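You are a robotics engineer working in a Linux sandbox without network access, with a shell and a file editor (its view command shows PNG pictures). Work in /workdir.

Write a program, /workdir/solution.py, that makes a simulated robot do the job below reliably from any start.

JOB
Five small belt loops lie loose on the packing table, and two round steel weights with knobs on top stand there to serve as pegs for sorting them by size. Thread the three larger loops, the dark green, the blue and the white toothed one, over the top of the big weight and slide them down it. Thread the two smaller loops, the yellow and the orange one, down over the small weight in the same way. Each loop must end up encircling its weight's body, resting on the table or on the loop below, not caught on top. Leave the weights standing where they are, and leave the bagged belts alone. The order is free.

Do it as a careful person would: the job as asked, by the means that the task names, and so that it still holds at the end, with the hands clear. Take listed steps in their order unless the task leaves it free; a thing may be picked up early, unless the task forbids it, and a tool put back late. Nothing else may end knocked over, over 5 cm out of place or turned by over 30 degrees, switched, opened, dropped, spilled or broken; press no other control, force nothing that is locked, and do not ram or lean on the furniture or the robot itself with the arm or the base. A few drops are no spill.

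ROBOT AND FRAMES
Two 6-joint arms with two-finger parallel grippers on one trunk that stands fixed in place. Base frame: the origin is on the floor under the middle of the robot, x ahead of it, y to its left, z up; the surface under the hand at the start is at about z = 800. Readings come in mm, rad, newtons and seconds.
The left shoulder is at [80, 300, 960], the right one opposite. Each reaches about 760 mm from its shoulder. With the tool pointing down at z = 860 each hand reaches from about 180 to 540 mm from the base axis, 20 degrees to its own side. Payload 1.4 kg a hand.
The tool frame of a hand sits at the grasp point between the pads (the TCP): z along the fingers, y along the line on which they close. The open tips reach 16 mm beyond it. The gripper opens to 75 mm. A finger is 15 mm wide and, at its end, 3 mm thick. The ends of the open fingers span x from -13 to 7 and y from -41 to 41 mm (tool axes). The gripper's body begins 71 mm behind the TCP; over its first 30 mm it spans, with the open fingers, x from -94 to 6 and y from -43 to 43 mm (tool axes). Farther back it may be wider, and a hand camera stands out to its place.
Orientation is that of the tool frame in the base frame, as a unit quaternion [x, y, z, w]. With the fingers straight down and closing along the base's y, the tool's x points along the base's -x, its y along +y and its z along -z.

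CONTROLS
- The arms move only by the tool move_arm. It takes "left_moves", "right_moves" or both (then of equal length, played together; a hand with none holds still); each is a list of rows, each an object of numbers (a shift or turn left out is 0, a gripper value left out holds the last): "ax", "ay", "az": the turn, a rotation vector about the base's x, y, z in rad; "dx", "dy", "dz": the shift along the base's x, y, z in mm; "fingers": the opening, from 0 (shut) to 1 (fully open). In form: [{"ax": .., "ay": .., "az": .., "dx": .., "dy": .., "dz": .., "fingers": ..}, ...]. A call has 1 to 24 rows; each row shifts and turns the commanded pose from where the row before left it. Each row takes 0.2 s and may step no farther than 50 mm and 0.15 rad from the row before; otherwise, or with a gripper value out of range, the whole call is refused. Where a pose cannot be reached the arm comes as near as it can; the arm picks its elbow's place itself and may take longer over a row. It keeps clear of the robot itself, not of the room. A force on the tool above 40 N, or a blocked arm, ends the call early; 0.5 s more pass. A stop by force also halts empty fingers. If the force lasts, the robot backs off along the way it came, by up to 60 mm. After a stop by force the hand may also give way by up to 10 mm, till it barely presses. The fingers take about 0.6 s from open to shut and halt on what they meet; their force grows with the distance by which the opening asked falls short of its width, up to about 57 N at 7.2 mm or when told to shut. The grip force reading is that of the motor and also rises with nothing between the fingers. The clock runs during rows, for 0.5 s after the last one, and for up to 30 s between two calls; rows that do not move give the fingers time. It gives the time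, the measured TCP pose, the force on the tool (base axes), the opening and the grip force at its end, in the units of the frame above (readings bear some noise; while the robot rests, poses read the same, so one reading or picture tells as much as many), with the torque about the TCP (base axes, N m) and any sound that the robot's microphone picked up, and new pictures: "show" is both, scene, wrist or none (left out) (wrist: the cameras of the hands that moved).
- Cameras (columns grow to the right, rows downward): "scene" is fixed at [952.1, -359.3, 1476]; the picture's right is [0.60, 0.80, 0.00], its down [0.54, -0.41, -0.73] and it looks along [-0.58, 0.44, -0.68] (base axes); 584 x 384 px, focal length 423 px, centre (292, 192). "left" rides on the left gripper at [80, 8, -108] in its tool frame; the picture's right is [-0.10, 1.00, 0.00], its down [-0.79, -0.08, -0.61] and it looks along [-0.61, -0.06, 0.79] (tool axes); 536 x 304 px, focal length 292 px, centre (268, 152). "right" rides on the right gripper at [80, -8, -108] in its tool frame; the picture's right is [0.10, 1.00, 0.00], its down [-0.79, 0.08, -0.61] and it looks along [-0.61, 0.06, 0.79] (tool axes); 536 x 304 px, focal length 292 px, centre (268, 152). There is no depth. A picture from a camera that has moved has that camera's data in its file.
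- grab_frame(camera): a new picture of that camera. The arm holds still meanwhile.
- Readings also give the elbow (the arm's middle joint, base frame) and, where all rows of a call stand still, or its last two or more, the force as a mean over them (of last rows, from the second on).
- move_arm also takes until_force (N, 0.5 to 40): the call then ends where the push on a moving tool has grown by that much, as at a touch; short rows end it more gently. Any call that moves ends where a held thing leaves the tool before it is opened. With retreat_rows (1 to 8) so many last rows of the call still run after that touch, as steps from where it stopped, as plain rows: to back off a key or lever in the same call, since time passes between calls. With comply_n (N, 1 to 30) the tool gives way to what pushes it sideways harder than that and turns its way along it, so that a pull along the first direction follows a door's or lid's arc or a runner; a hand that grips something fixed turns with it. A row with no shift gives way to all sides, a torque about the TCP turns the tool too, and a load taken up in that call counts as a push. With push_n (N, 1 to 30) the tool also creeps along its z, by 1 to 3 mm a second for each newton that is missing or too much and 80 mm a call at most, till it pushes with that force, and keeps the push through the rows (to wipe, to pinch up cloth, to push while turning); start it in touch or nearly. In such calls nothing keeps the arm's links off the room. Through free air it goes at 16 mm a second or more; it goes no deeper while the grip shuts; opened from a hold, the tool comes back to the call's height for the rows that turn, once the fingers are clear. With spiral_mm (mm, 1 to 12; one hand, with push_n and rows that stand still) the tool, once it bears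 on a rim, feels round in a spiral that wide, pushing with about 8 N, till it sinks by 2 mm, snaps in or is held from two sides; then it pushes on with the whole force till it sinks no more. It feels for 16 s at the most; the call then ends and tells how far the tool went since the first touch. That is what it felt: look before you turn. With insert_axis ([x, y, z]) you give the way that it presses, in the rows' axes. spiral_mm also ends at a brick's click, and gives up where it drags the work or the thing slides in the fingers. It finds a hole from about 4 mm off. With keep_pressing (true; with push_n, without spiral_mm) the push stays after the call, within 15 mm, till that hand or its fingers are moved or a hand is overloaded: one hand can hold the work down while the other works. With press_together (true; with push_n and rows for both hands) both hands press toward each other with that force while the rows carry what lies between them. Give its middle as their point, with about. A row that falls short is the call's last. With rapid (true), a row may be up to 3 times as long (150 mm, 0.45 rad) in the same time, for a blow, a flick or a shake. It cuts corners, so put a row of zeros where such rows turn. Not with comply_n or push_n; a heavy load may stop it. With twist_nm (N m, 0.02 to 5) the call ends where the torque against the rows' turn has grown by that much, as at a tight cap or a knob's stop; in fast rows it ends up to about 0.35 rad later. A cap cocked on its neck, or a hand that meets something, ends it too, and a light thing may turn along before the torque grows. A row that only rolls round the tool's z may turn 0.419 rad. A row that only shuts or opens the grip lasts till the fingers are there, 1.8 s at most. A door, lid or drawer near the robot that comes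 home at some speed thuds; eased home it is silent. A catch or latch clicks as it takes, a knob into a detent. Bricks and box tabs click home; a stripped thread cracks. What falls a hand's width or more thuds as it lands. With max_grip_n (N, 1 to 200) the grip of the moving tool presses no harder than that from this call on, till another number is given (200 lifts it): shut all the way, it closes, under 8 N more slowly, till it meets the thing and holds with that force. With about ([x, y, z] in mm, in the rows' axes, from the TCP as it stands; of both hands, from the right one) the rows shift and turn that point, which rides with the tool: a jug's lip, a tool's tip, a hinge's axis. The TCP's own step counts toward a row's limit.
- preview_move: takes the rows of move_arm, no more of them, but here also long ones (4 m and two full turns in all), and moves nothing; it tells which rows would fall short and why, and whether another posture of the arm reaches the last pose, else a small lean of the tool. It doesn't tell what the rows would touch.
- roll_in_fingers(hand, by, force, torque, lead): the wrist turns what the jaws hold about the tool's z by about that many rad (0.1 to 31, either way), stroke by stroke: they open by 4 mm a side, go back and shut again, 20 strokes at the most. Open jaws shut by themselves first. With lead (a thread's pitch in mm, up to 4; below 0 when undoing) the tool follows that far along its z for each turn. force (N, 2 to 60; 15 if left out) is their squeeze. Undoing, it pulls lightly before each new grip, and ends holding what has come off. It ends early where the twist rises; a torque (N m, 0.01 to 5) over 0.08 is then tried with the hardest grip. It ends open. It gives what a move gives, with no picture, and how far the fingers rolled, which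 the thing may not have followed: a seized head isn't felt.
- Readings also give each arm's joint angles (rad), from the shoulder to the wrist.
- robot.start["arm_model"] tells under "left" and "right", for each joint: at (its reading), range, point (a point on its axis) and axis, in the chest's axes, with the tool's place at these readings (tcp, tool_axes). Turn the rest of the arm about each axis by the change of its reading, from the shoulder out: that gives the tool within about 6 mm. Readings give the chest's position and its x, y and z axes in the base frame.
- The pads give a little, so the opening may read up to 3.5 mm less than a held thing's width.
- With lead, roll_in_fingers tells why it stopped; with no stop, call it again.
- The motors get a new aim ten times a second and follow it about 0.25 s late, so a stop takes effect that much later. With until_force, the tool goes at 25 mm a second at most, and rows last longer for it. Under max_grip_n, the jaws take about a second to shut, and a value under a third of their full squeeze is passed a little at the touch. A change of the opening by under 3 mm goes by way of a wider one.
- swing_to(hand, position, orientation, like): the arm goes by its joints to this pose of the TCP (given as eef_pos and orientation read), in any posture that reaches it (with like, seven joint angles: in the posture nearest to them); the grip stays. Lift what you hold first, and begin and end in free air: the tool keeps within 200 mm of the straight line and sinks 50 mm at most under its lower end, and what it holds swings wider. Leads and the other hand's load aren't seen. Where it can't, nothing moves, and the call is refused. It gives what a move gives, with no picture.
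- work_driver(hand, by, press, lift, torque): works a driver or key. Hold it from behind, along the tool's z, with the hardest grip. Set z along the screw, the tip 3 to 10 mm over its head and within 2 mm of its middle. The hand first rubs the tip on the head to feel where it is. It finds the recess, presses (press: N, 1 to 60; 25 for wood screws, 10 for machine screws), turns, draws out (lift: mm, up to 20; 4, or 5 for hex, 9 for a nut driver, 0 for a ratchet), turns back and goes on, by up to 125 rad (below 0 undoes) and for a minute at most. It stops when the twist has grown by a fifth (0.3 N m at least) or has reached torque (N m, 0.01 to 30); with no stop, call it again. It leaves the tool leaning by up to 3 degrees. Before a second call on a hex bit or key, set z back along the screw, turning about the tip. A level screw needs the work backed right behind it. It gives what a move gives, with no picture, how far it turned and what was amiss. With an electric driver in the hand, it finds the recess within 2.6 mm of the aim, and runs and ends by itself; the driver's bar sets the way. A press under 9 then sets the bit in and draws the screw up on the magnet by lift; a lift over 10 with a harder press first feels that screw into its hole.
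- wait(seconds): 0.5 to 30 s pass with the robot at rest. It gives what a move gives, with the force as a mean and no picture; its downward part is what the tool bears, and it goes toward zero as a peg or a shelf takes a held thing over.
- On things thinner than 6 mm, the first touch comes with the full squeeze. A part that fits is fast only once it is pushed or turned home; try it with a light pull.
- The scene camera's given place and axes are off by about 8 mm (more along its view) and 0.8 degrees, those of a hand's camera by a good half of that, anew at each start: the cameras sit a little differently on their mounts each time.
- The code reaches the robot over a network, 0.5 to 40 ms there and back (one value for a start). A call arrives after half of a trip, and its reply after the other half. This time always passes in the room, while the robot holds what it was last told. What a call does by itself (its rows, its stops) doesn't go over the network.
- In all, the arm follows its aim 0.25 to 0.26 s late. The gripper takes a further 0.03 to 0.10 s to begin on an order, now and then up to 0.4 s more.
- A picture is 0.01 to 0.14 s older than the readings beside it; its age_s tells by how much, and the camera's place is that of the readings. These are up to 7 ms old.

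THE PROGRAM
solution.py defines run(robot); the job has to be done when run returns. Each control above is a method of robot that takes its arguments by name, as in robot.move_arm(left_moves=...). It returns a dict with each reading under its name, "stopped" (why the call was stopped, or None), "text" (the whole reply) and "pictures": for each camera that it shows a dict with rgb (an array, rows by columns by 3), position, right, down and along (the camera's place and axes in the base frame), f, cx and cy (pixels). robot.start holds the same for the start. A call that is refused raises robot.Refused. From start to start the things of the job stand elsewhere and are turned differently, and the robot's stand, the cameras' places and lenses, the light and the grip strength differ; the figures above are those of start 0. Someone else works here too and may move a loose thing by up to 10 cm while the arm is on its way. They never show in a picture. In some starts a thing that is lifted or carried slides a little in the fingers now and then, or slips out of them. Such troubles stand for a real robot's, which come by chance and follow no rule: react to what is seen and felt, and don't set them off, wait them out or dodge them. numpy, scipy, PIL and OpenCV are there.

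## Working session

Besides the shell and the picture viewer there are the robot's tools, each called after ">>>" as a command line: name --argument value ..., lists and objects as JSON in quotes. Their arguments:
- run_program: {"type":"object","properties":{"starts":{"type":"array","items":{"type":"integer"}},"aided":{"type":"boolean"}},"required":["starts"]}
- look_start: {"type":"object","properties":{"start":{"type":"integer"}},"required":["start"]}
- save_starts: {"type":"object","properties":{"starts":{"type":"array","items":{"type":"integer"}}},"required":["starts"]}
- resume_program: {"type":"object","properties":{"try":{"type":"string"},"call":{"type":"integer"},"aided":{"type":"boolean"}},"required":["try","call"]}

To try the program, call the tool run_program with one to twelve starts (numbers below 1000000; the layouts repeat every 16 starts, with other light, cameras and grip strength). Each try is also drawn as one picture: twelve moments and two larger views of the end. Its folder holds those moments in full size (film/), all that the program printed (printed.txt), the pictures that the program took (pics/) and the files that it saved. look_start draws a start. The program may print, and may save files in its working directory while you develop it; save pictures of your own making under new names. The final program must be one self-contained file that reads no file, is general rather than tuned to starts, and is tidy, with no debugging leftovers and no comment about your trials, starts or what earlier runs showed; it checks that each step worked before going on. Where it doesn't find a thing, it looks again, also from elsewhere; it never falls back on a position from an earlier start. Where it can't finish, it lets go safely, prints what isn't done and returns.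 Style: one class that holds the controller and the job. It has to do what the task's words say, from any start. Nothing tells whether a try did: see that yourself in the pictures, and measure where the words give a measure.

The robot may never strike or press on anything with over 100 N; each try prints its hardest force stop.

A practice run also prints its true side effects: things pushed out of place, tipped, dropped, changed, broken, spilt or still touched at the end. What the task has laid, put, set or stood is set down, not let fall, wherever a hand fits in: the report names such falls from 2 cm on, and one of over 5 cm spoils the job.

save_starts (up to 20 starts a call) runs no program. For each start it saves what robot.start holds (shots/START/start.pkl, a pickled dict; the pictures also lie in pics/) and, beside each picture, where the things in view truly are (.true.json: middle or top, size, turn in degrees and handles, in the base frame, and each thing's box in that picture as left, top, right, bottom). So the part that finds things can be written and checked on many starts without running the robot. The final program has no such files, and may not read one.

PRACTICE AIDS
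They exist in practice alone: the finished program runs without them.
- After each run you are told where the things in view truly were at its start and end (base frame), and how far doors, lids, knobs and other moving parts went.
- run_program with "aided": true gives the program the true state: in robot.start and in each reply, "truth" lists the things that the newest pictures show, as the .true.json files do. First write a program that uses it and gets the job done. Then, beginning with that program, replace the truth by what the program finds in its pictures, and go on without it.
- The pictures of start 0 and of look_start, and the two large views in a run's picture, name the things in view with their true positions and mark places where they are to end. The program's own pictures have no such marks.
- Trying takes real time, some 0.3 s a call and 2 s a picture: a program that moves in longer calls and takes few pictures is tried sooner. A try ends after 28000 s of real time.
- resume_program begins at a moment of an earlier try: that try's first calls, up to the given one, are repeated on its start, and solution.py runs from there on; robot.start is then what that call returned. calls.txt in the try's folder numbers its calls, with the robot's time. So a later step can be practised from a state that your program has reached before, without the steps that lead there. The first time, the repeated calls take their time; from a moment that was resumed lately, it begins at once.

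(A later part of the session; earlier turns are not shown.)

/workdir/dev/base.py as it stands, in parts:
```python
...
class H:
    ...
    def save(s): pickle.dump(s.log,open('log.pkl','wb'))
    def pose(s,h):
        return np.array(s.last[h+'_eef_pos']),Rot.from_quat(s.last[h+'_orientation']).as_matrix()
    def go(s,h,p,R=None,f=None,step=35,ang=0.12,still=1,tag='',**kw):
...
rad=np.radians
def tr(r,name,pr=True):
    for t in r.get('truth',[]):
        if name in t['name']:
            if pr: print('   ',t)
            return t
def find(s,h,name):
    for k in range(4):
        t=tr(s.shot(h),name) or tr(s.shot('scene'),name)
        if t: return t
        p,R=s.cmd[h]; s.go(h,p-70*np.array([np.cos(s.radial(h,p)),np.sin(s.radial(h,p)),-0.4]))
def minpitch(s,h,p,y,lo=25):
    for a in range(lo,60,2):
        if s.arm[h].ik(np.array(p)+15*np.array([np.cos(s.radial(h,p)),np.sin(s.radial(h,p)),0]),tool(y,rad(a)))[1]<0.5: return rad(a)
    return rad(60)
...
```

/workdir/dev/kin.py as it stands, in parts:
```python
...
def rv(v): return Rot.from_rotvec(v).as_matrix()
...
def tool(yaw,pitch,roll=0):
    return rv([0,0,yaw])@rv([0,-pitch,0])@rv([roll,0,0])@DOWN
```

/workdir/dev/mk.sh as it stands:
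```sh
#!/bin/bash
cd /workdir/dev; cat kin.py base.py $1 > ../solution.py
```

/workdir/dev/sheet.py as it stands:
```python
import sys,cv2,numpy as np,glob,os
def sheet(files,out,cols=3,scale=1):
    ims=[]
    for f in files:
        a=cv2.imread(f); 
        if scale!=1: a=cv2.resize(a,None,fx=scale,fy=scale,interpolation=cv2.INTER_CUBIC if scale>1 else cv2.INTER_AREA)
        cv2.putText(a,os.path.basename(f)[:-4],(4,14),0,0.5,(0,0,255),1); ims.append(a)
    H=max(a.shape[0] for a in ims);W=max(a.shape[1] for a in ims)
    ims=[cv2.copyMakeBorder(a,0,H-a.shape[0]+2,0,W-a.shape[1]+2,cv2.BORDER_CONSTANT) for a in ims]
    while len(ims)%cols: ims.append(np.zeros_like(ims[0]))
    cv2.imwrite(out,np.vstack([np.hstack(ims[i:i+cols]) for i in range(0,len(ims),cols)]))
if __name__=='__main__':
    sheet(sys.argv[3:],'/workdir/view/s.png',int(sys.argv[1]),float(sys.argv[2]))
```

View /workdir/view/s.png

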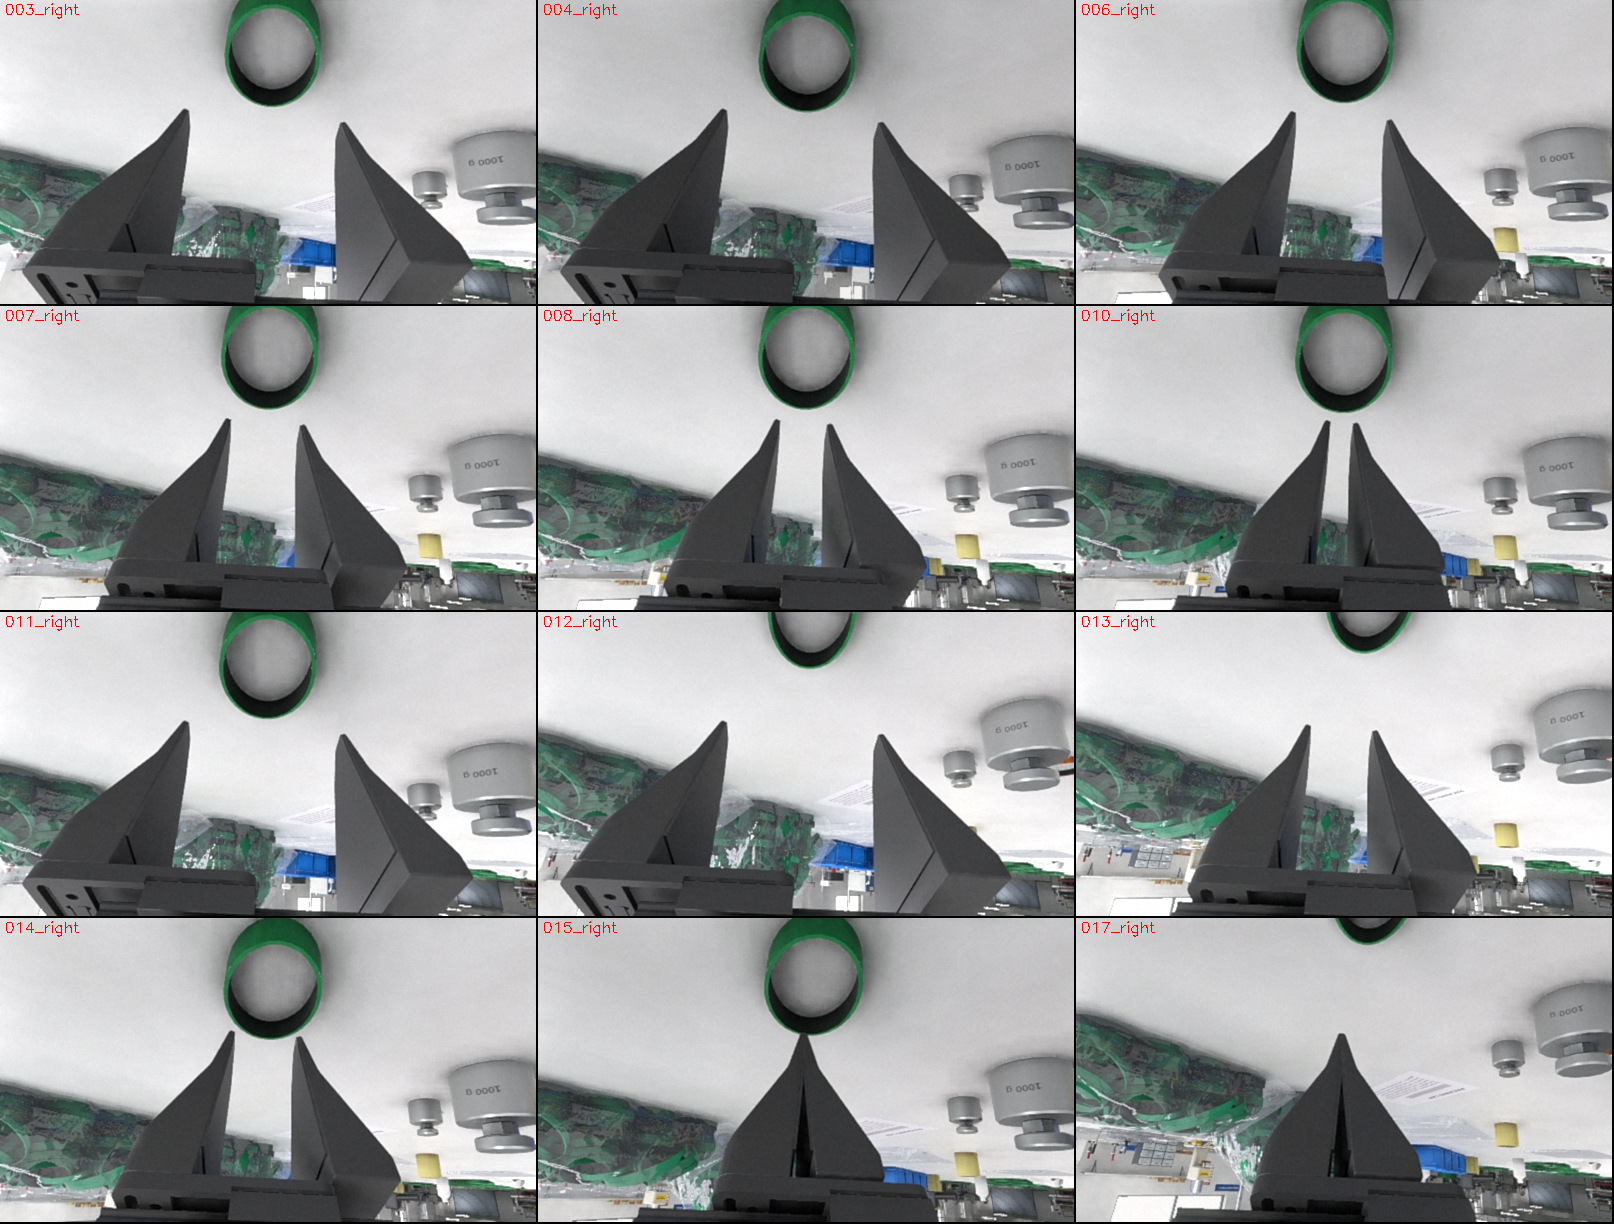

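```bash
cd /workdir/dev; cat >> base.py <<'E'
def servo(s,h,p,R=None,n=2,**kw):
    p=np.array(p,float)
    r=s.go(h,p,R,**{k:v for k,v in kw.items() if k!='show'})
    for i in range(n):
        e=p-s.pose(h)[0]
        if np.linalg.norm(e)<1.5: break
        r=s.go(h,s.cmd[h][0]+e,R,still=2)
    if kw.get('show'): r=s.go(h,s.cmd[h][0],R,still=0,show=kw['show'])
    return r
E
cat > e2.py <<'E'
def run(robot):
    s=H(robot); h='right'
    s.go(h,[400,-300,950],tool(0,0))
    t=tr(robot.start,'green')
    for k in range(4):
        c=np.array(t['centre'])*[1,1,0]; y=rad(t['yaw'])
        R=tool(y,minpitch(s,h,c+[20,-10,880],y))
        s.go(h,c+[0,0,850],R,still=3)
        t=find(s,h,'green')
        if np.hypot(*(np.array(t['centre'])-c)[:2])<2: break
    p=c+[0,0,812]
    s.go(h,p,R,show='wrist',step=8,still=2,tag='down')
    for f in (0.6,0.45,0.3,0.15,1):
        r=s.go(h,p,R,f=f,show='wrist',still=4,tag='squeeze'); tr(r,'green')
    r=s.go(h,p+[0,0,40],R,show='both');t=tr(r,'green')
    p[:2]=t['centre'][:2]
    r=s.go(h,p+[0,0,40]+R[:,1]*-23,R,f=0.4,show='wrist',still=2); tr(r,'green')
    r=s.go(h,p+R[:,1]*-23,R,show='wrist',still=2,step=10); tr(r,'green')
    r=s.go(h,p+R[:,1]*-23,R,f=0,show='wrist',still=5); tr(r,'green')
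    r=s.go(h,p+[-20,0,70]+R[:,1]*-23,R,show='both',still=3,step=15); tr(r,'green')
    s.save()
E
./mk.sh e2.py
```

```text
(no output)
```

>>> run_program --starts '[0]' --aided true

```text
start 0: the program ran to its end; ended at 23 s after 14 calls; force stops 0; side effects: green loop is still touched; picture: runs/006_start0/film.png
truly, at the start (base frame, mm): 60 mm flat belt middle [412.0, 70.0, 806.0], turned -34.0 degrees; check weight middle [592.0, 124.0, 819.0], turned -86.0 degrees; 54 mm flat belt middle [496.0, 207.0, 804.0], turned 77.0 degrees; 90 mm timing belt middle [438.0, -44.0, 808.0], turned 93.0 degrees; check weight middle [528.0, 51.0, 833.0], turned 10.0 degrees; 90 mm flat belt middle [429.0, -193.0, 808.0], turned -157.0 degrees; green belt middle [611.0, -147.0, 806.0], turned 49.0 degrees; packing list middle [790.0, 280.0, 800.0], its own corners [[736.0, 163.0, 800.0], [918.0, 268.0, 801.0], [844.0, 397.0, 800.0], [662.0, 292.0, 800.0]], 100% lying open
truly, at the end (base frame, mm): 60 mm flat belt middle [412.0, 70.0, 806.0], turned -34.0 degrees; check weight middle [592.0, 124.0, 819.0], turned -86.0 degrees; 54 mm flat belt middle [496.0, 207.0, 804.0], turned 77.0 degrees; 90 mm timing belt middle [438.0, -44.0, 808.0], turned 93.0 degrees; check weight middle [528.0, 51.0, 833.0], turned 10.0 degrees; 90 mm flat belt middle [429.0, -193.0, 808.0], turned -157.0 degrees; green belt middle [591.0, -145.0, 861.0], turned 33.0 degrees; packing list middle [790.0, 280.0, 800.0], its own corners [[736.0, 163.0, 800.0], [918.0, 268.0, 801.0], [844.0, 397.0, 800.0], [662.0, 292.0, 800.0]], 100% lying open; bag of belts middle [751.0, -562.0, 890.0], turned 93.0 degrees
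, 2.6] op 45.1 0.5 
    {'name': 'green belt', 'centre': [612.0, -148.0, 806.0], 'size': [83.0, 49.0, 13.0], 'yaw': 49.0, 'tilt': 0, 'foot_top_z': [800.0, 813.0]}
squeeze right t 10.2 aim [ 611. -147.  812.] err [ 1.6 -2.   7. ] rot [-0.  -0.5 -0.7] F [0.0, 0.4, 1.5] op 33.6 0.5 
    {'name': 'green belt', 'centre': [612.0, -147.0, 806.0], 'size': [83.0, 49.0, 13.0], 'yaw': 49.0, 'tilt': 0, 'foot_top_z': [800.0, 813.0]}
squeeze right t 11.9 aim [ 611. -147.  812.] err [ 1.6 -2.   7. ] rot [ 0.  -0.6 -0.7] F [-0.6, -0.3, 1.0] op 23.0 8.3 
    {'name': 'green belt', 'centre': [612.0, -147.0, 807.0], 'size': [83.0, 49.0, 13.0], 'yaw': 49.0, 'tilt': 1, 'foot_top_z': [800.0, 813.0]}
squeeze right t 13.5 aim [ 611. -147.  812.] err [ 1.7 -2.   7. ] rot [ 0.  -0.6 -0.7] F [-2.9, -0.6, 1.4] op 21.4 55.4 
    {'name': 'green belt', 'centre': [612.0, -147.0, 807.0], 'size': [83.0, 49.0, 13.0], 'yaw': 49.0, 'tilt': 1, 'foot_top_z': [800.0, 813.0]}
squeeze right t 15.2 aim [ 611. -147.  812.] err [ 1.2 -2.2  5.9] rot [ 0.  -0.5 -0.5] F [-3.6, -0.5, 0.8] op 74.6 0.0 
    {'name': 'green belt', 'centre': [612.0, -147.0, 806.0], 'size': [83.0, 49.0, 13.0], 'yaw': 49.0, 'tilt': 0, 'foot_top_z': [800.0, 813.0]}
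 right t 16.3 aim [ 611. -147.  852.] err [ -6.   -3.7 -11.3] rot [-0.4  1.5 -0.6] F [-0.2, -0.8, -1.7] op 74.6 0.2 
    {'name': 'green belt', 'centre': [612.0, -147.0, 806.0], 'size': [83.0, 49.0, 13.0], 'yaw': 49.0, 'tilt': 0, 'foot_top_z': [800.0, 813.0]}
 right t 17.5 aim [ 629.4 -162.1  852. ] err [-0.1  1.7  7.5] rot [-0.1 -0.9 -0.2] F [-6.8, -0.6, 0.5] op 29.8 0.0 
    {'name': 'green belt', 'centre': [612.0, -147.0, 806.0], 'size': [83.0, 49.0, 13.0], 'yaw': 49.0, 'tilt': 0, 'foot_top_z': [800.0, 813.0]}
 right t 19.2 aim [ 629.4 -162.1  812. ] err [2.5 0.5 7.5] rot [-0.1 -0.8 -0. ] F [1.0, 0.9, 1.5] op 29.8 0.1 
    {'name': 'green belt', 'centre': [612.0, -147.0, 806.0], 'size': [83.0, 49.0, 13.0], 'yaw': 49.0, 'tilt': 0, 'foot_top_z': [800.0, 813.0]}
 right t 21.1 aim [ 629.4 -162.1  812. ] err [2.8 0.8 7.7] rot [-0.1 -0.9 -0.2] F [0.0, -0.1, 2.2] op 1.7 57.7 
    {'name': 'green belt', 'centre': [615.0, -141.0, 807.0], 'size': [83.0, 49.0, 13.0], 'yaw': 33.0, 'tilt': 1, 'foot_top_z': [800.0, 814.0]}
 right t 23.2 aim [ 609.4 -162.1  882. ] err [-0.9 -0.8 -8. ] rot [-0.3  0.5  0.1] F [2.5, 0.2, -1.1] op 1.7 57.0 
    {'name': 'green belt', 'centre': [591.0, -145.0, 861.0], 'size': [83.0, 49.0, 13.0], 'yaw': 33.0, 'tilt': 2, 'foot_top_z': [852.0, 869.0]}
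```

```bash
cd /workdir; d=$(ls -d runs/* | tail -1); head -12 $d/printed.txt | cut -c1-200; python3 dev/sheet.py 3 1 $(ls $d/pics/*.png | grep -v left | grep -v scene | tail -12)
```

```text
 right t 1.1 aim [ 400. -300.  950.] err [-2.9  0.4 -5.8] rot [-0.3  0.9  0.5] F [-0.9, 1.2, -2.6] op 74.9 0.1 
    {'name': 'green belt', 'centre': [611.0, -147.0, 806.0], 'size': [83.0, 49.0, 13.0], 'yaw': 49.0, 'tilt': 0, 'foot_top_z': [800.0, 813.0]}
 right t 4.2 aim [ 611. -147.  850.] err [-1.  -3.3  5.7] rot [-0.1  0.  -0.7] F [-6.0, -1.2, -1.5] op 74.9 0.0 
    {'name': 'green belt', 'centre': [611.0, -147.0, 806.0], 'size': [83.0, 49.0, 13.0], 'yaw': 49.0, 'tilt': 0, 'foot_top_z': [800.0, 813.0]}
down right t 6.1 aim [ 611. -147.  812.] err [ 2.1 -2.3  8.2] rot [-0.1 -0.6 -0.8] F [0.2, -0.5, 0.8] op 74.9 0.1 
squeeze right t 7.8 aim [ 611. -147.  812.] err [ 2.  -2.1  7.7] rot [ 0.  -0.6 -0.7] F [-0.2, -0.2, 2.6] op 45.1 0.5 
    {'name': 'green belt', 'centre': [612.0, -148.0, 806.0], 'size': [83.0, 49.0, 13.0], 'yaw': 49.0, 'tilt': 0, 'foot_top_z': [800.0, 813.0]}
squeeze right t 10.2 aim [ 611. -147.  812.] err [ 1.6 -2.   7. ] rot [-0.  -0.5 -0.7] F [0.0, 0.4, 1.5] op 33.6 0.5 
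    {'name': 'green belt', 'centre': [612.0, -147.0, 806.0], 'size': [83.0, 49.0, 13.0], 'yaw': 49.0, 'tilt': 0, 'foot_top_z': [800.0, 813.0]}
squeeze right t 11.9 aim [ 611. -147.  812.] err [ 1.6 -2.   7. ] rot [ 0.  -0.6 -0.7] F [-0.6, -0.3, 1.0] op 23.0 8.3 
    {'name': 'green belt', 'centre': [612.0, -147.0, 807.0], 'size': [83.0, 49.0, 13.0], 'yaw': 49.0, 'tilt': 1, 'foot_top_z': [800.0, 813.0]}
squeeze right t 13.5 aim [ 611. -147.  812.] err [ 1.7 -2.   7. ] rot [ 0.  -0.6 -0.7] F [-2.9, -0.6, 1.4] op 21.4 55.4 
```

View /workdir/view/s.png

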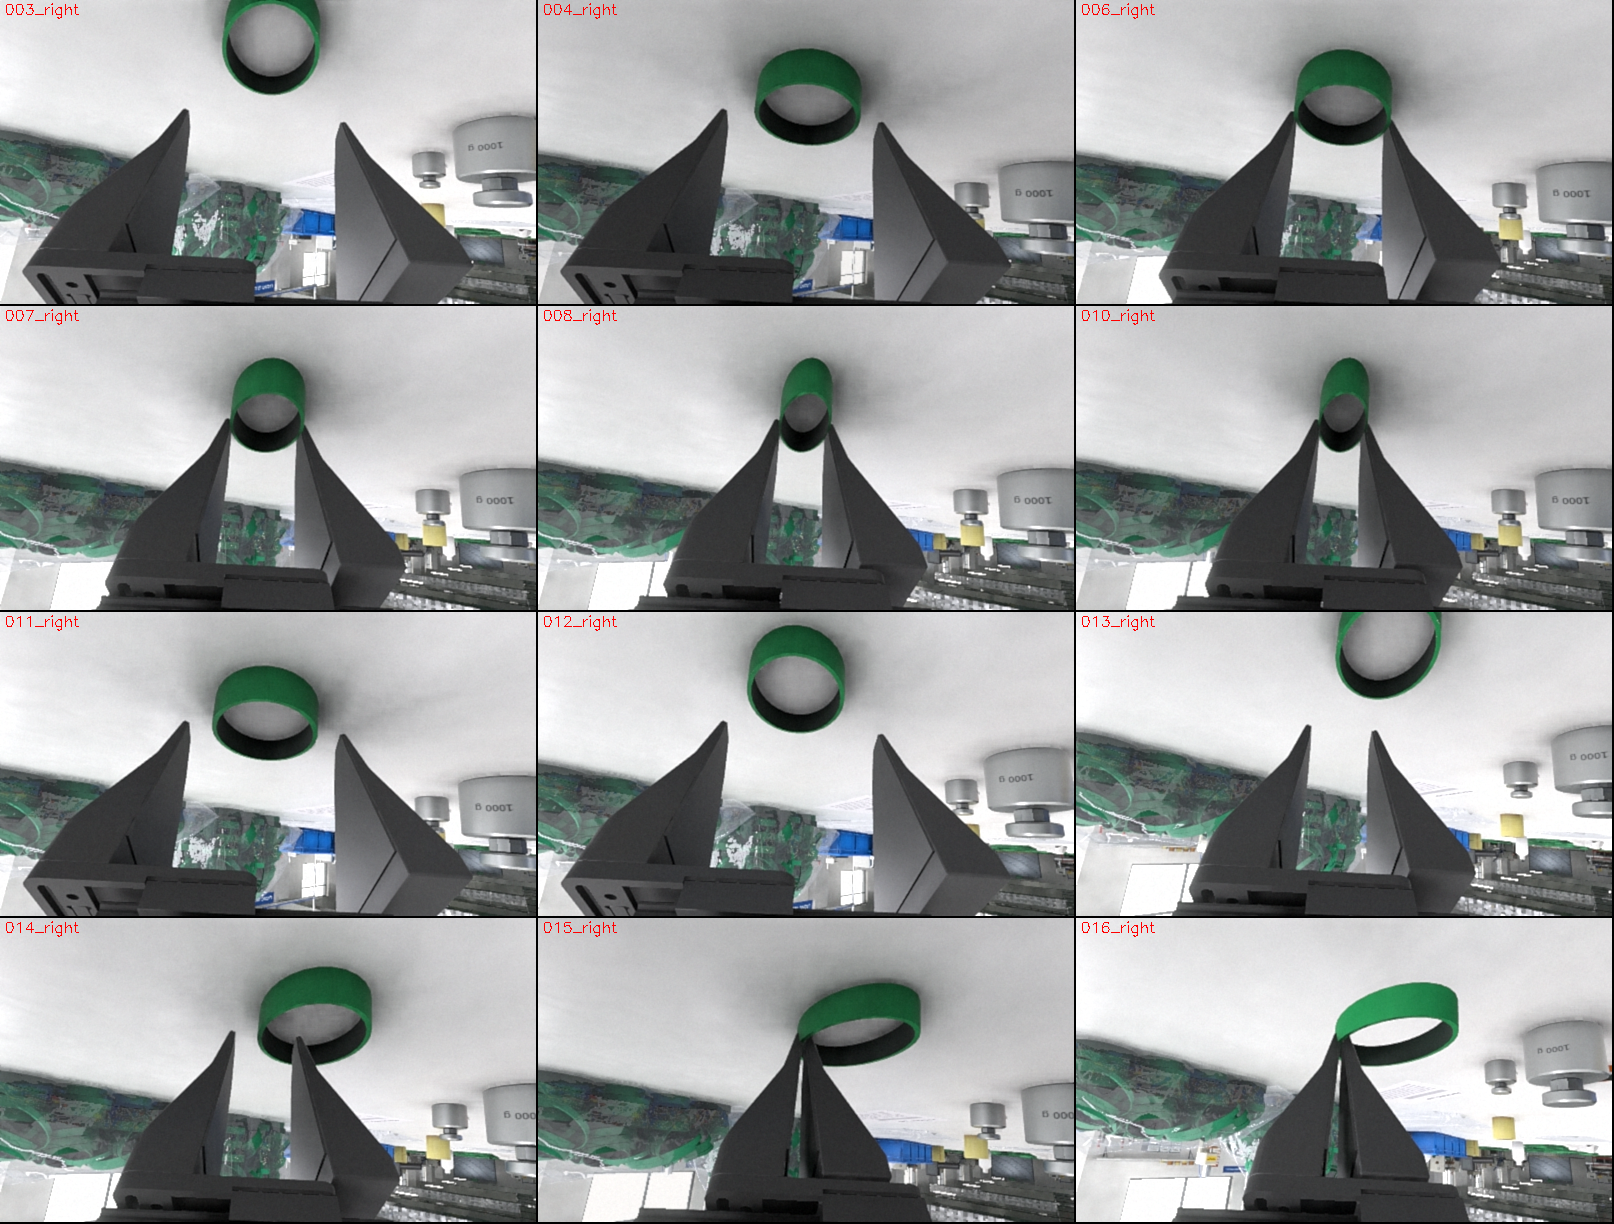

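```bash
cd /workdir/dev; cat > e3.py <<'E'
def run(robot):
    s=H(robot); h='right'
    s.go(h,[400,-300,950],tool(0,0))
    t=tr(robot.start,'green')
    for k in range(4):
        c=np.array(t['centre'])*[1,1,0]; y=rad(t['yaw'])
        R=tool(y,minpitch(s,h,c+[20,-10,880],y))
        s.go(h,c+[0,0,850],R,still=6,f=0.2)
        t=find(s,h,'green')
        if np.hypot(*(np.array(t['centre'])-c)[:2])<2: break
    fw=np.array([np.cos(y),np.sin(y),0])
    p=c+[0,0,810]-10*fw
    s.go(h,p+[0,0,30],R,still=1)
    s.go(h,p,R,show='wrist',step=8,still=2,tag='down')
    for f in (0.6,0.7,0.75,0.8,0.9,1.0,0.72):
        r=s.go(h,p,R,f=f,show='wrist',still=4,tag='spread'); tr(r,'green')
    r=s.go(h,p+[-10,0,60],R,show='both',step=10,still=2);t=tr(r,'green')
    R2=rv([0,0,-y])@R
    r=s.go(h,[470,-320,880],R2,show='wrist');t=tr(r,'green')
    r=s.go(h,[470,-320,812],R2,show='wrist',step=10);t=tr(r,'green')
    r=s.go(h,[470,-320,812],R2,f=0.2,still=4)
    r=s.go(h,[450,-320,880],R2,show='both');t=tr(r,'green')
    c=np.array(t['centre'])*[1,1,0]
    for a in (0,45,90):
        R=tool(rad(t['yaw']+a),0)
        s.go(h,c+[0,0,860],R,f=0.2,still=2)
        servo(s,h,c+[0,0,840],R)
        s.go(h,s.cmd[h][0]-[0,0,26],R,step=8,still=2)
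        for f in (0.72,1.0):
            r=s.go(h,s.cmd[h][0],R,f=f,show='wrist',still=4,tag='spread'); tr(r,'green')
        s.go(h,s.cmd[h][0],R,f=0.2,still=4)
        r=s.go(h,c+[0,0,860],R,show='wrist'); t2=tr(r,'green'); c=np.array(t2['centre'])*[1,1,0]
    s.save()
E
./mk.sh e3.py
```

```text
(no output)
```

>>> run_program --starts '[0]' --aided true

```text
start 0: the program ran to its end; ended at 125 s after 42 calls; force stops 0; side effects: none; picture: runs/007_start0/film.png
truly, at the start (base frame, mm): 60 mm flat belt middle [412.0, 70.0, 806.0], turned -34.0 degrees; check weight middle [592.0, 124.0, 819.0], turned -86.0 degrees; 54 mm flat belt middle [496.0, 207.0, 804.0], turned 77.0 degrees; 90 mm timing belt middle [438.0, -44.0, 808.0], turned 93.0 degrees; check weight middle [528.0, 51.0, 833.0], turned 10.0 degrees; 90 mm flat belt middle [429.0, -193.0, 808.0], turned -157.0 degrees; green belt middle [611.0, -147.0, 806.0], turned 49.0 degrees; packing list middle [790.0, 280.0, 800.0], its own corners [[736.0, 163.0, 800.0], [918.0, 268.0, 801.0], [844.0, 397.0, 800.0], [662.0, 292.0, 800.0]], 100% lying open
truly, at the end (base frame, mm): 60 mm flat belt middle [412.0, 70.0, 806.0], turned -34.0 degrees; check weight middle [592.0, 124.0, 819.0], turned -86.0 degrees; 54 mm flat belt middle [496.0, 207.0, 804.0], turned 77.0 degrees; 90 mm timing belt middle [438.0, -44.0, 808.0], turned 93.0 degrees; check weight middle [528.0, 51.0, 833.0], turned 10.0 degrees; 90 mm flat belt middle [429.0, -193.0, 808.0], turned -157.0 degrees; green belt middle [474.0, -317.0, 806.0], turned 3.0 degrees; bag of belts middle [751.0, -562.0, 890.0], turned 93.0 degrees; packing list middle [790.0, 280.0, 800.0], its own corners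 [[736.0, 163.0, 800.0], [918.0, 268.0, 801.0], [844.0, 397.0, 800.0], [662.0, 292.0, 800.0]], 100% lying open
5, -0.7, 0.1] op 15.4 0.1 
 right t 89.1 aim [ 474.5 -317.4  811.5] err [ 1.4 -1.2  6.2] rot [ 0.  -0.9 -0.4] F [0.0, -0.4, 1.7] op 15.4 0.0 
spread right t 95.5 aim [ 474.5 -317.4  811.5] err [ 1.8 -1.4  5.7] rot [-0.  -1.  -0.2] F [-3.5, 1.0, 2.7] op 28.3 0.0 
    {'name': 'green belt', 'centre': [475.0, -318.0, 809.0], 'size': [83.0, 49.0, 13.0], 'yaw': 4.0, 'tilt': 6, 'foot_top_z': [799.0, 819.0]}
spread right t 103.8 aim [ 474.5 -317.4  811.5] err [ 1.6 -0.8  6.2] rot [-0.1 -0.8  0. ] F [-1.3, -0.4, 1.0] op 28.6 0.1 
    {'name': 'green belt', 'centre': [475.0, -318.0, 809.0], 'size': [83.0, 49.0, 13.0], 'yaw': 5.0, 'tilt': 6, 'foot_top_z': [799.0, 819.0]}
 right t 105.9 aim [ 474.5 -317.4  811.5] err [-0.3 -1.4  5. ] rot [-0.1 -0.4 -0.1] F [-2.8, 0.6, 0.6] op 14.6 0.1 
 right t 107.0 aim [ 474. -319.  860.] err [-4.8  0.5 -7.1] rot [-0.1  1.1  0.1] F [-0.6, 0.0, -2.8] op 14.6 0.1 
    {'name': 'green belt', 'centre': [475.0, -319.0, 806.0], 'size': [83.0, 49.0, 13.0], 'yaw': 4.0, 'tilt': 0, 'foot_top_z': [800.0, 813.0]}
 right t 109.3 aim [ 475. -319.  860.] err [-1.6 -1.3 -4.5] rot [-0.2  0.5 -0.4] F [5.1, 0.5, -1.4] op 14.6 0.0 
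 right t 110.2 aim [ 475. -319.  840.] err [ 2.5 -1.1  6.7] rot [ 0.  -1.1 -0.4] F [-0.9, -0.9, 1.5] op 14.6 0.0 
 right t 111.4 aim [ 472.5 -317.9  833.3] err [2.7 0.1 5.7] rot [ 0.1 -0.9 -0. ] F [-0.7, -1.2, 1.9] op 14.6 0.1 
 right t 112.5 aim [ 472.3 -319.1  834.3] err [2.1 0.6 3.9] rot [ 0.  -0.8 -0.1] F [0.0, 0.2, 0.7] op 14.6 0.1 
 right t 114.2 aim [ 472.3 -319.1  808.3] err [1.3 0.3 7. ] rot [ 0.  -0.8 -0.1] F [-0.1, 0.1, 2.1] op 14.6 0.1 
spread right t 116.1 aim [ 472.3 -319.1  808.3] err [5.1 0.5 6.9] rot [-0.1 -1.8 -0.1] F [0.0, -0.6, 1.8] op 51.1 0.0 
    {'name': 'green belt', 'centre': [475.0, -316.0, 808.0], 'size': [83.0, 49.0, 13.0], 'yaw': 3.0, 'tilt': 4, 'foot_top_z': [800.0, 817.0]}
spread right t 122.5 aim [ 472.3 -319.1  808.3] err [4.2 0.2 7.3] rot [-0.1 -1.5 -0.1] F [-2.5, -0.8, 3.7] op 52.8 0.1 
    {'name': 'green belt', 'centre': [474.0, -316.0, 808.0], 'size': [83.0, 49.0, 13.0], 'yaw': 3.0, 'tilt': 4, 'foot_top_z': [799.0, 817.0]}
 right t 124.4 aim [ 472.3 -319.1  808.3] err [1.4 0.5 5.4] rot [ 0.  -0.6 -0.1] F [-0.1, -0.5, 1.9] op 14.6 0.1 
 right t 125.5 aim [ 475. -319.  860.] err [-6.  -0.3 -5.9] rot [-0.1  0.9 -0.1] F [0.0, 0.4, -1.1] op 14.6 0.2 
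    {'name': 'green belt', 'centre': [474.0, -317.0, 806.0], 'size': [83.0, 49.0, 13.0], 'yaw': 3.0, 'tilt': 0, 'foot_top_z': [800.0, 813.0]}
```

```bash
cd /workdir; d=$(ls -d runs/* | tail -1); cat $d/printed.txt | sed -e "s/'name': 'green belt', //; s/'size': [^]]*], //; s/rot \[[^]]*\]//" | cut -c1-150 | head -42; python3 dev/sheet.py 4 0.8 $(ls $d/pics/*.png | grep -v left | grep -v scene | tail -20)
```

```text
 right t 1.1 aim [ 400. -300.  950.] err [-2.9  0.4 -5.8]  F [-0.9, 1.2, -2.6] op 74.9 0.1 
    {'centre': [611.0, -147.0, 806.0], 'yaw': 49.0, 'tilt': 0, 'foot_top_z': [800.0, 813.0]}
 right t 4.8 aim [ 611. -147.  850.] err [-1.  -3.3  5.7]  F [-5.9, -1.2, -1.5] op 15.4 0.0 
    {'centre': [611.0, -147.0, 806.0], 'yaw': 49.0, 'tilt': 0, 'foot_top_z': [800.0, 813.0]}
 right t 5.7 aim [ 604.4 -154.5  840. ] err [-3.5 -0.2 -5.3]  F [4.5, 2.0, 0.2] op 15.4 0.2 
down right t 7.4 aim [ 604.4 -154.5  810. ] err [1.2 1.  7.7]  F [-0.2, 0.6, 2.0] op 15.4 0.0 
spread right t 13.7 aim [ 604.4 -154.5  810. ] err [1.6 1.1 7.5]  F [-0.8, 0.5, 1.7] op 28.3 0.1 
    {'centre': [610.0, -146.0, 811.0], 'yaw': 49.0, 'tilt': 11, 'foot_top_z': [798.0, 823.0]}
spread right t 20.0 aim [ 604.4 -154.5  810. ] err [2.  1.4 7.8]  F [1.7, 0.5, 1.5] op 28.8 0.1 
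    {'centre': [610.0, -146.0, 811.0], 'yaw': 50.0, 'tilt': 10, 'foot_top_z': [798.0, 823.0]}
spread right t 26.4 aim [ 604.4 -154.5  810. ] err [2.6 1.7 8. ]  F [2.9, 0.7, 2.6] op 29.3 0.1 
    {'centre': [610.0, -146.0, 810.0], 'yaw': 50.0, 'tilt': 10, 'foot_top_z': [798.0, 822.0]}
spread right t 32.7 aim [ 604.4 -154.5  810. ] err [3.1 1.5 8.2]  F [1.0, 0.2, 2.8] op 29.5 0.1 
    {'centre': [611.0, -146.0, 810.0], 'yaw': 50.0, 'tilt': 9, 'foot_top_z': [798.0, 822.0]}
spread right t 39.0 aim [ 604.4 -154.5  810. ] err [3.3 1.5 8.1]  F [-0.5, 0.1, 2.3] op 30.0 0.1 
    {'centre': [611.0, -146.0, 810.0], 'yaw': 51.0, 'tilt': 9, 'foot_top_z': [798.0, 822.0]}
spread right t 45.3 aim [ 604.4 -154.5  810. ] err [3.8 1.2 8.4]  F [-0.9, 1.3, 1.0] op 30.5 0.0 
    {'centre': [611.0, -146.0, 810.0], 'yaw': 51.0, 'tilt': 8, 'foot_top_z': [799.0, 821.0]}
spread right t 51.7 aim [ 604.4 -154.5  810. ] err [4.1 1.7 8.6]  F [-2.4, 0.1, 1.5] op 30.7 0.0 
    {'centre': [611.0, -146.0, 810.0], 'yaw': 51.0, 'tilt': 8, 'foot_top_z': [799.0, 821.0]}
 right t 54.0 aim [ 594.4 -154.5  870. ] err [ -4.   -1.1 -10.7]  F [-0.8, 0.4, -1.9] op 31.0 0.0 
    {'centre': [592.0, -150.0, 849.0], 'yaw': 51.0, 'tilt': 6, 'foot_top_z': [840.0, 858.0]}
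 right t 56.3 aim [ 470. -320.  880.] err [ 0.2  2.4 -2.8]  F [5.0, 1.2, 0.5] op 31.2 0.0 
    {'centre': [474.0, -317.0, 870.0], 'yaw': 3.0, 'tilt': 6, 'foot_top_z': [860.0, 879.0]}
 right t 58.4 aim [ 470. -320.  812.] err [0.1 1.7 4.3]  F [-1.1, 0.9, 2.1] op 31.2 0.1 
    {'centre': [474.0, -318.0, 809.0], 'yaw': 3.0, 'tilt': 6, 'foot_top_z': [799.0, 820.0]}
 right t 60.4 aim [ 470. -320.  812.] err [0.3 1.4 2.9]  F [-0.6, -0.3, 1.2] op 15.1 0.0 
 right t 61.7 aim [ 450. -320.  880.] err [-4.9  1.5 -7.1]  F [-0.7, 0.3, -1.4] op 15.1 0.1 
    {'centre': [474.0, -319.0, 806.0], 'yaw': 3.0, 'tilt': 0, 'foot_top_z': [800.0, 813.0]}
 right t 63.8 aim [ 474. -319.  860.] err [-2.2 -0.9  2.3]  F [-5.1, -1.0, -0.5] op 15.1 0.0 
 right t 64.7 aim [ 474. -319.  840.] err [ 1.1 -1.   5.2]  F [1.2, 0.7, 0.8] op 15.1 0.1 
 right t 65.9 aim [ 472.9 -318.   834.8] err [ 1.4 -1.6  5.8]  F [0.2, -0.9, 1.1] op 15.1 0.1 
 right t 67.6 aim [ 472.9 -318.   808.8] err [ 2.5 -0.5  7.4]  F [-1.1, -0.7, 3.2] op 15.1 0.1 
spread right t 73.9 aim [ 472.9 -318.   808.8] err [ 2.3 -1.9  7.6]  F [-4.3, -0.3, 2.6] op 25.9 0.0 
    {'centre': [475.0, -319.0, 809.0], 'yaw': 4.0, 'tilt': 6, 'foot_top_z': [799.0, 819.0]}
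spread right t 80.2 aim [ 472.9 -318.   808.8] err [ 2.1 -1.7  7.7]  F [-2.1, 0.1, 3.0] op 26.4 0.1 
    {'centre': [475.0, -320.0, 809.0], 'yaw': 4.0, 'tilt': 6, 'foot_top_z': [799.0, 819.0]}
 right t 81.9 aim [ 472.9 -318.   808.8] err [ 2.2 -1.3  7.4]  F [4.5, -1.2, 2.8] op 15.4 0.1 
 right t 83.1 aim [ 474. -319.  860.] err [-3.4 -0.7 -6.9]  F [-0.1, 0.1, -1.8] op 15.4 0.2 
    {'centre': [474.0, -319.0, 806.0], 'yaw': 4.0, 'tilt': 0, 'foot_top_z': [800.0, 813.0]}
 right t 85.4 aim [ 474. -319.  860.] err [-0.4 -1.9 -4.1]  F [5.9, 0.1, -0.7] op 15.4 0.2 
 right t 86.3 aim [ 474. -319.  840.] err [-0.5 -1.6  2.5]  F [3.4, 0.4, 1.0] op 15.4 0.0 
```

View /workdir/view/s.png

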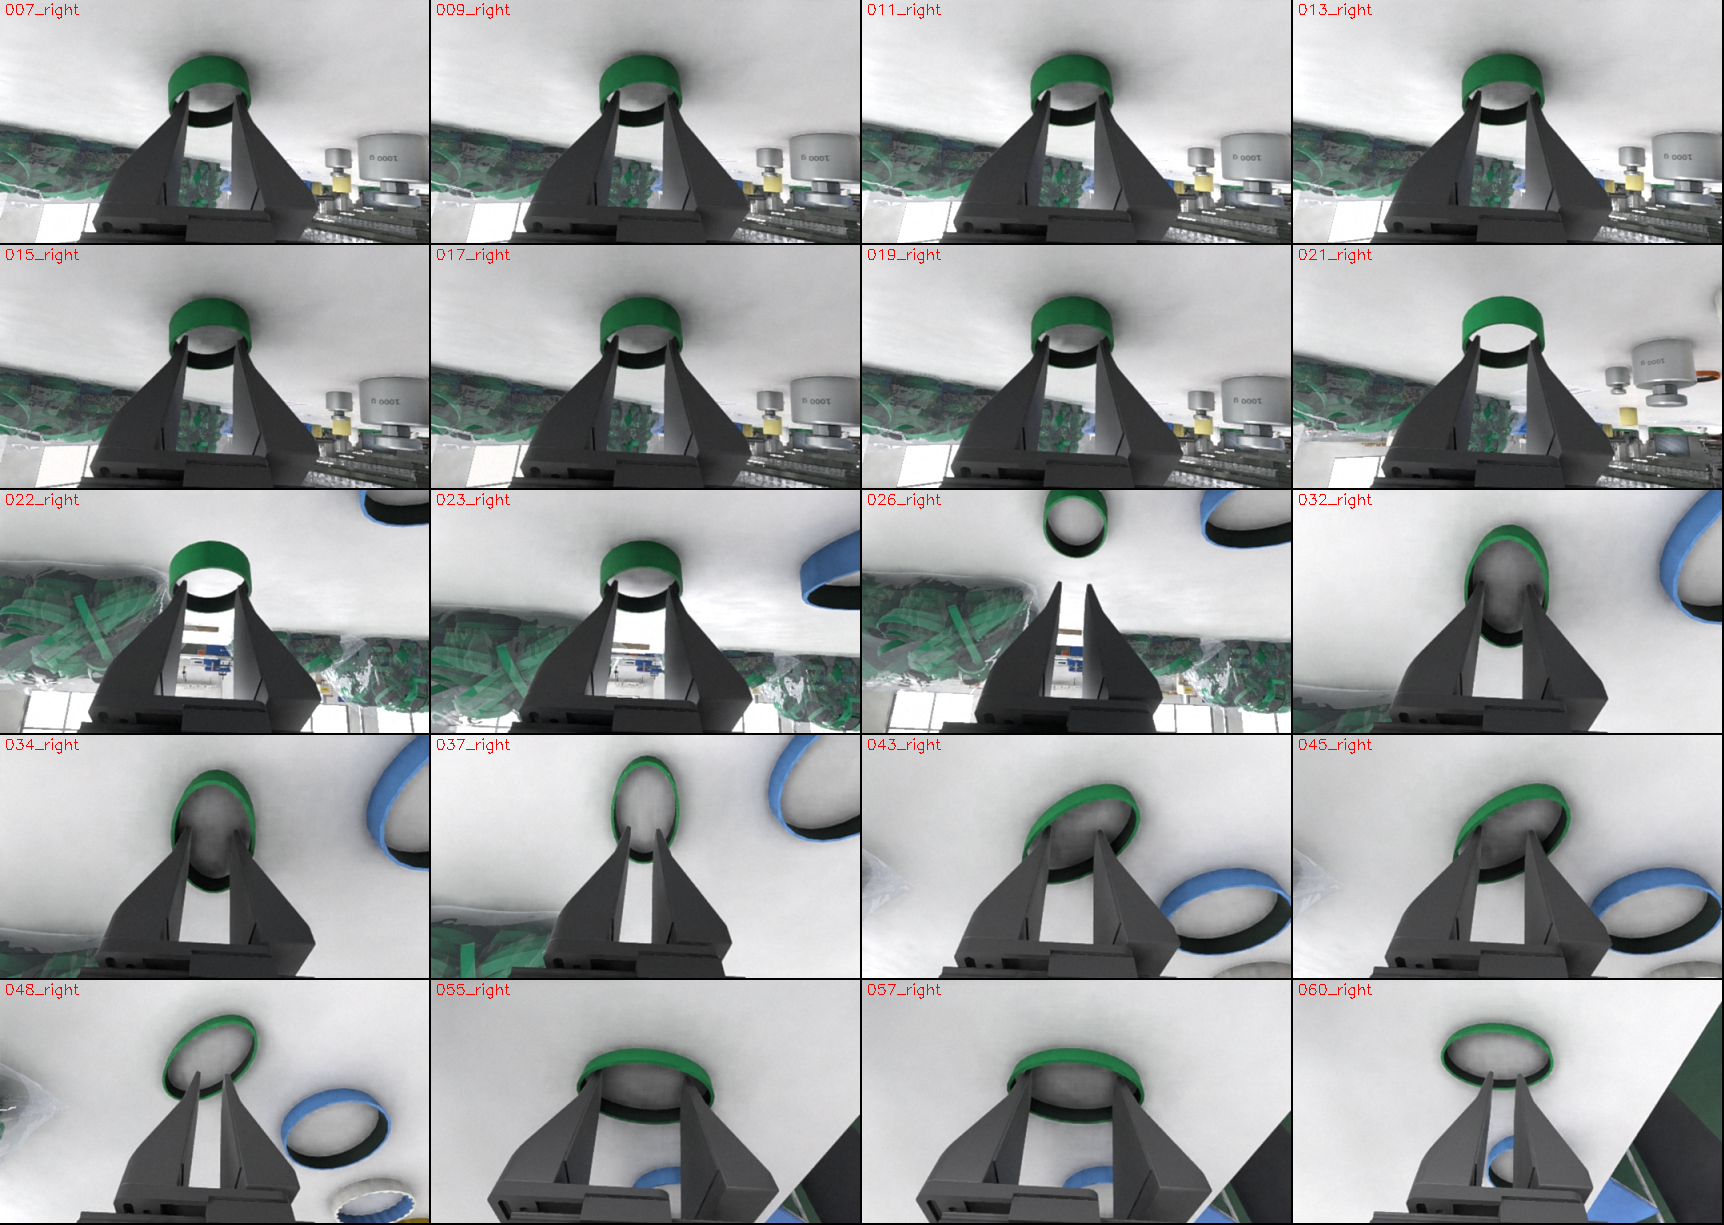

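```bash
cd /workdir; python3 -c "
import cv2,numpy as np
def z(f):
    a=cv2.imread(f)[30:170,200:340]
    return cv2.resize(a,None,fx=3,fy=3,interpolation=cv2.INTER_CUBIC)
A=np.hstack([z(f'runs/006_start0/pics/{i:03d}_right.png') for i in (4,6,7,10)])
B=np.hstack([z(f'runs/007_start0/pics/{i:03d}_right.png') for i in (5,7,19,21)])
cv2.imwrite('view/z.png',np.vstack([A,B]))
"; ls runs/007_start0/pics/*.png | head
```

```text
runs/007_start0/pics/000_left.png
runs/007_start0/pics/000_right.png
runs/007_start0/pics/000_scene.png
runs/007_start0/pics/003_right.png
runs/007_start0/pics/006_right.png
runs/007_start0/pics/007_right.png
runs/007_start0/pics/009_right.png
runs/007_start0/pics/011_right.png
runs/007_start0/pics/013_right.png
runs/007_start0/pics/015_right.png[ WARN:0@0.048] global loadsave.cpp:275 findDecoder imread_('runs/007_start0/pics/005_right.png'): can't open/read file: check file path/integrity
Traceback (most recent call last):
  File "<string>", line 7, in <module>
    B=np.hstack([z(f'runs/007_start0/pics/{i:03d}_right.png') for i in (5,7,19,21)])
                 ~^^^^^^^^^^^^^^^^^^^^^^^^^^^^^^^^^^^^^^^^^^^
  File "<string>", line 4, in z
    a=cv2.imread(f)[30:170,200:340]
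      ~~~~~~~~~~~~~^^^^^^^^^^^^^^^^
TypeError: 'NoneType' object is not subscriptable
```

View /workdir/view/z.png

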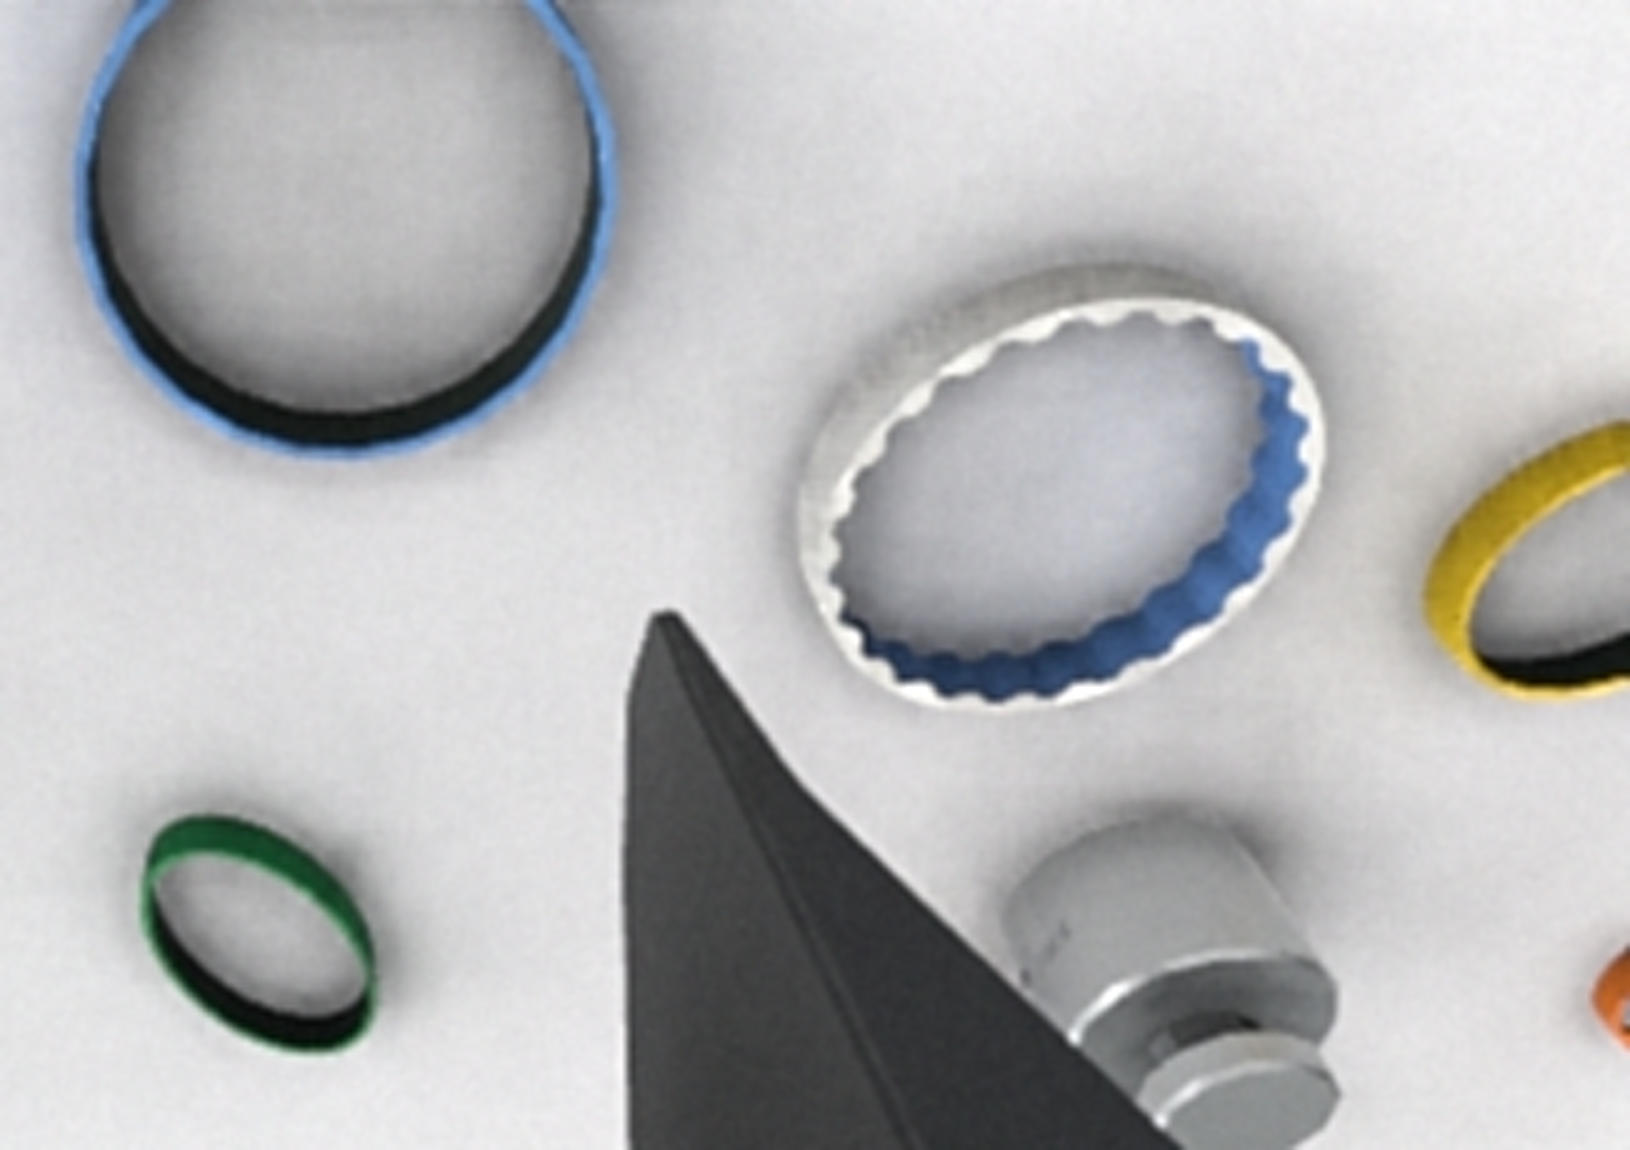

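```bash
cd /workdir; python3 -c "
import cv2,numpy as np
def z(f):
    a=cv2.imread(f)[30:170,200:340]
    return cv2.resize(a,None,fx=3,fy=3,interpolation=cv2.INTER_CUBIC)
A=np.hstack([z(f'runs/006_start0/pics/{i:03d}_right.png') for i in (4,6,7,10)])
B=np.hstack([z(f'runs/007_start0/pics/{i:03d}_right.png') for i in (6,7,19,21)])
cv2.imwrite('view/z.png',np.vstack([A,B]))
"
```

```text
(no output)
```

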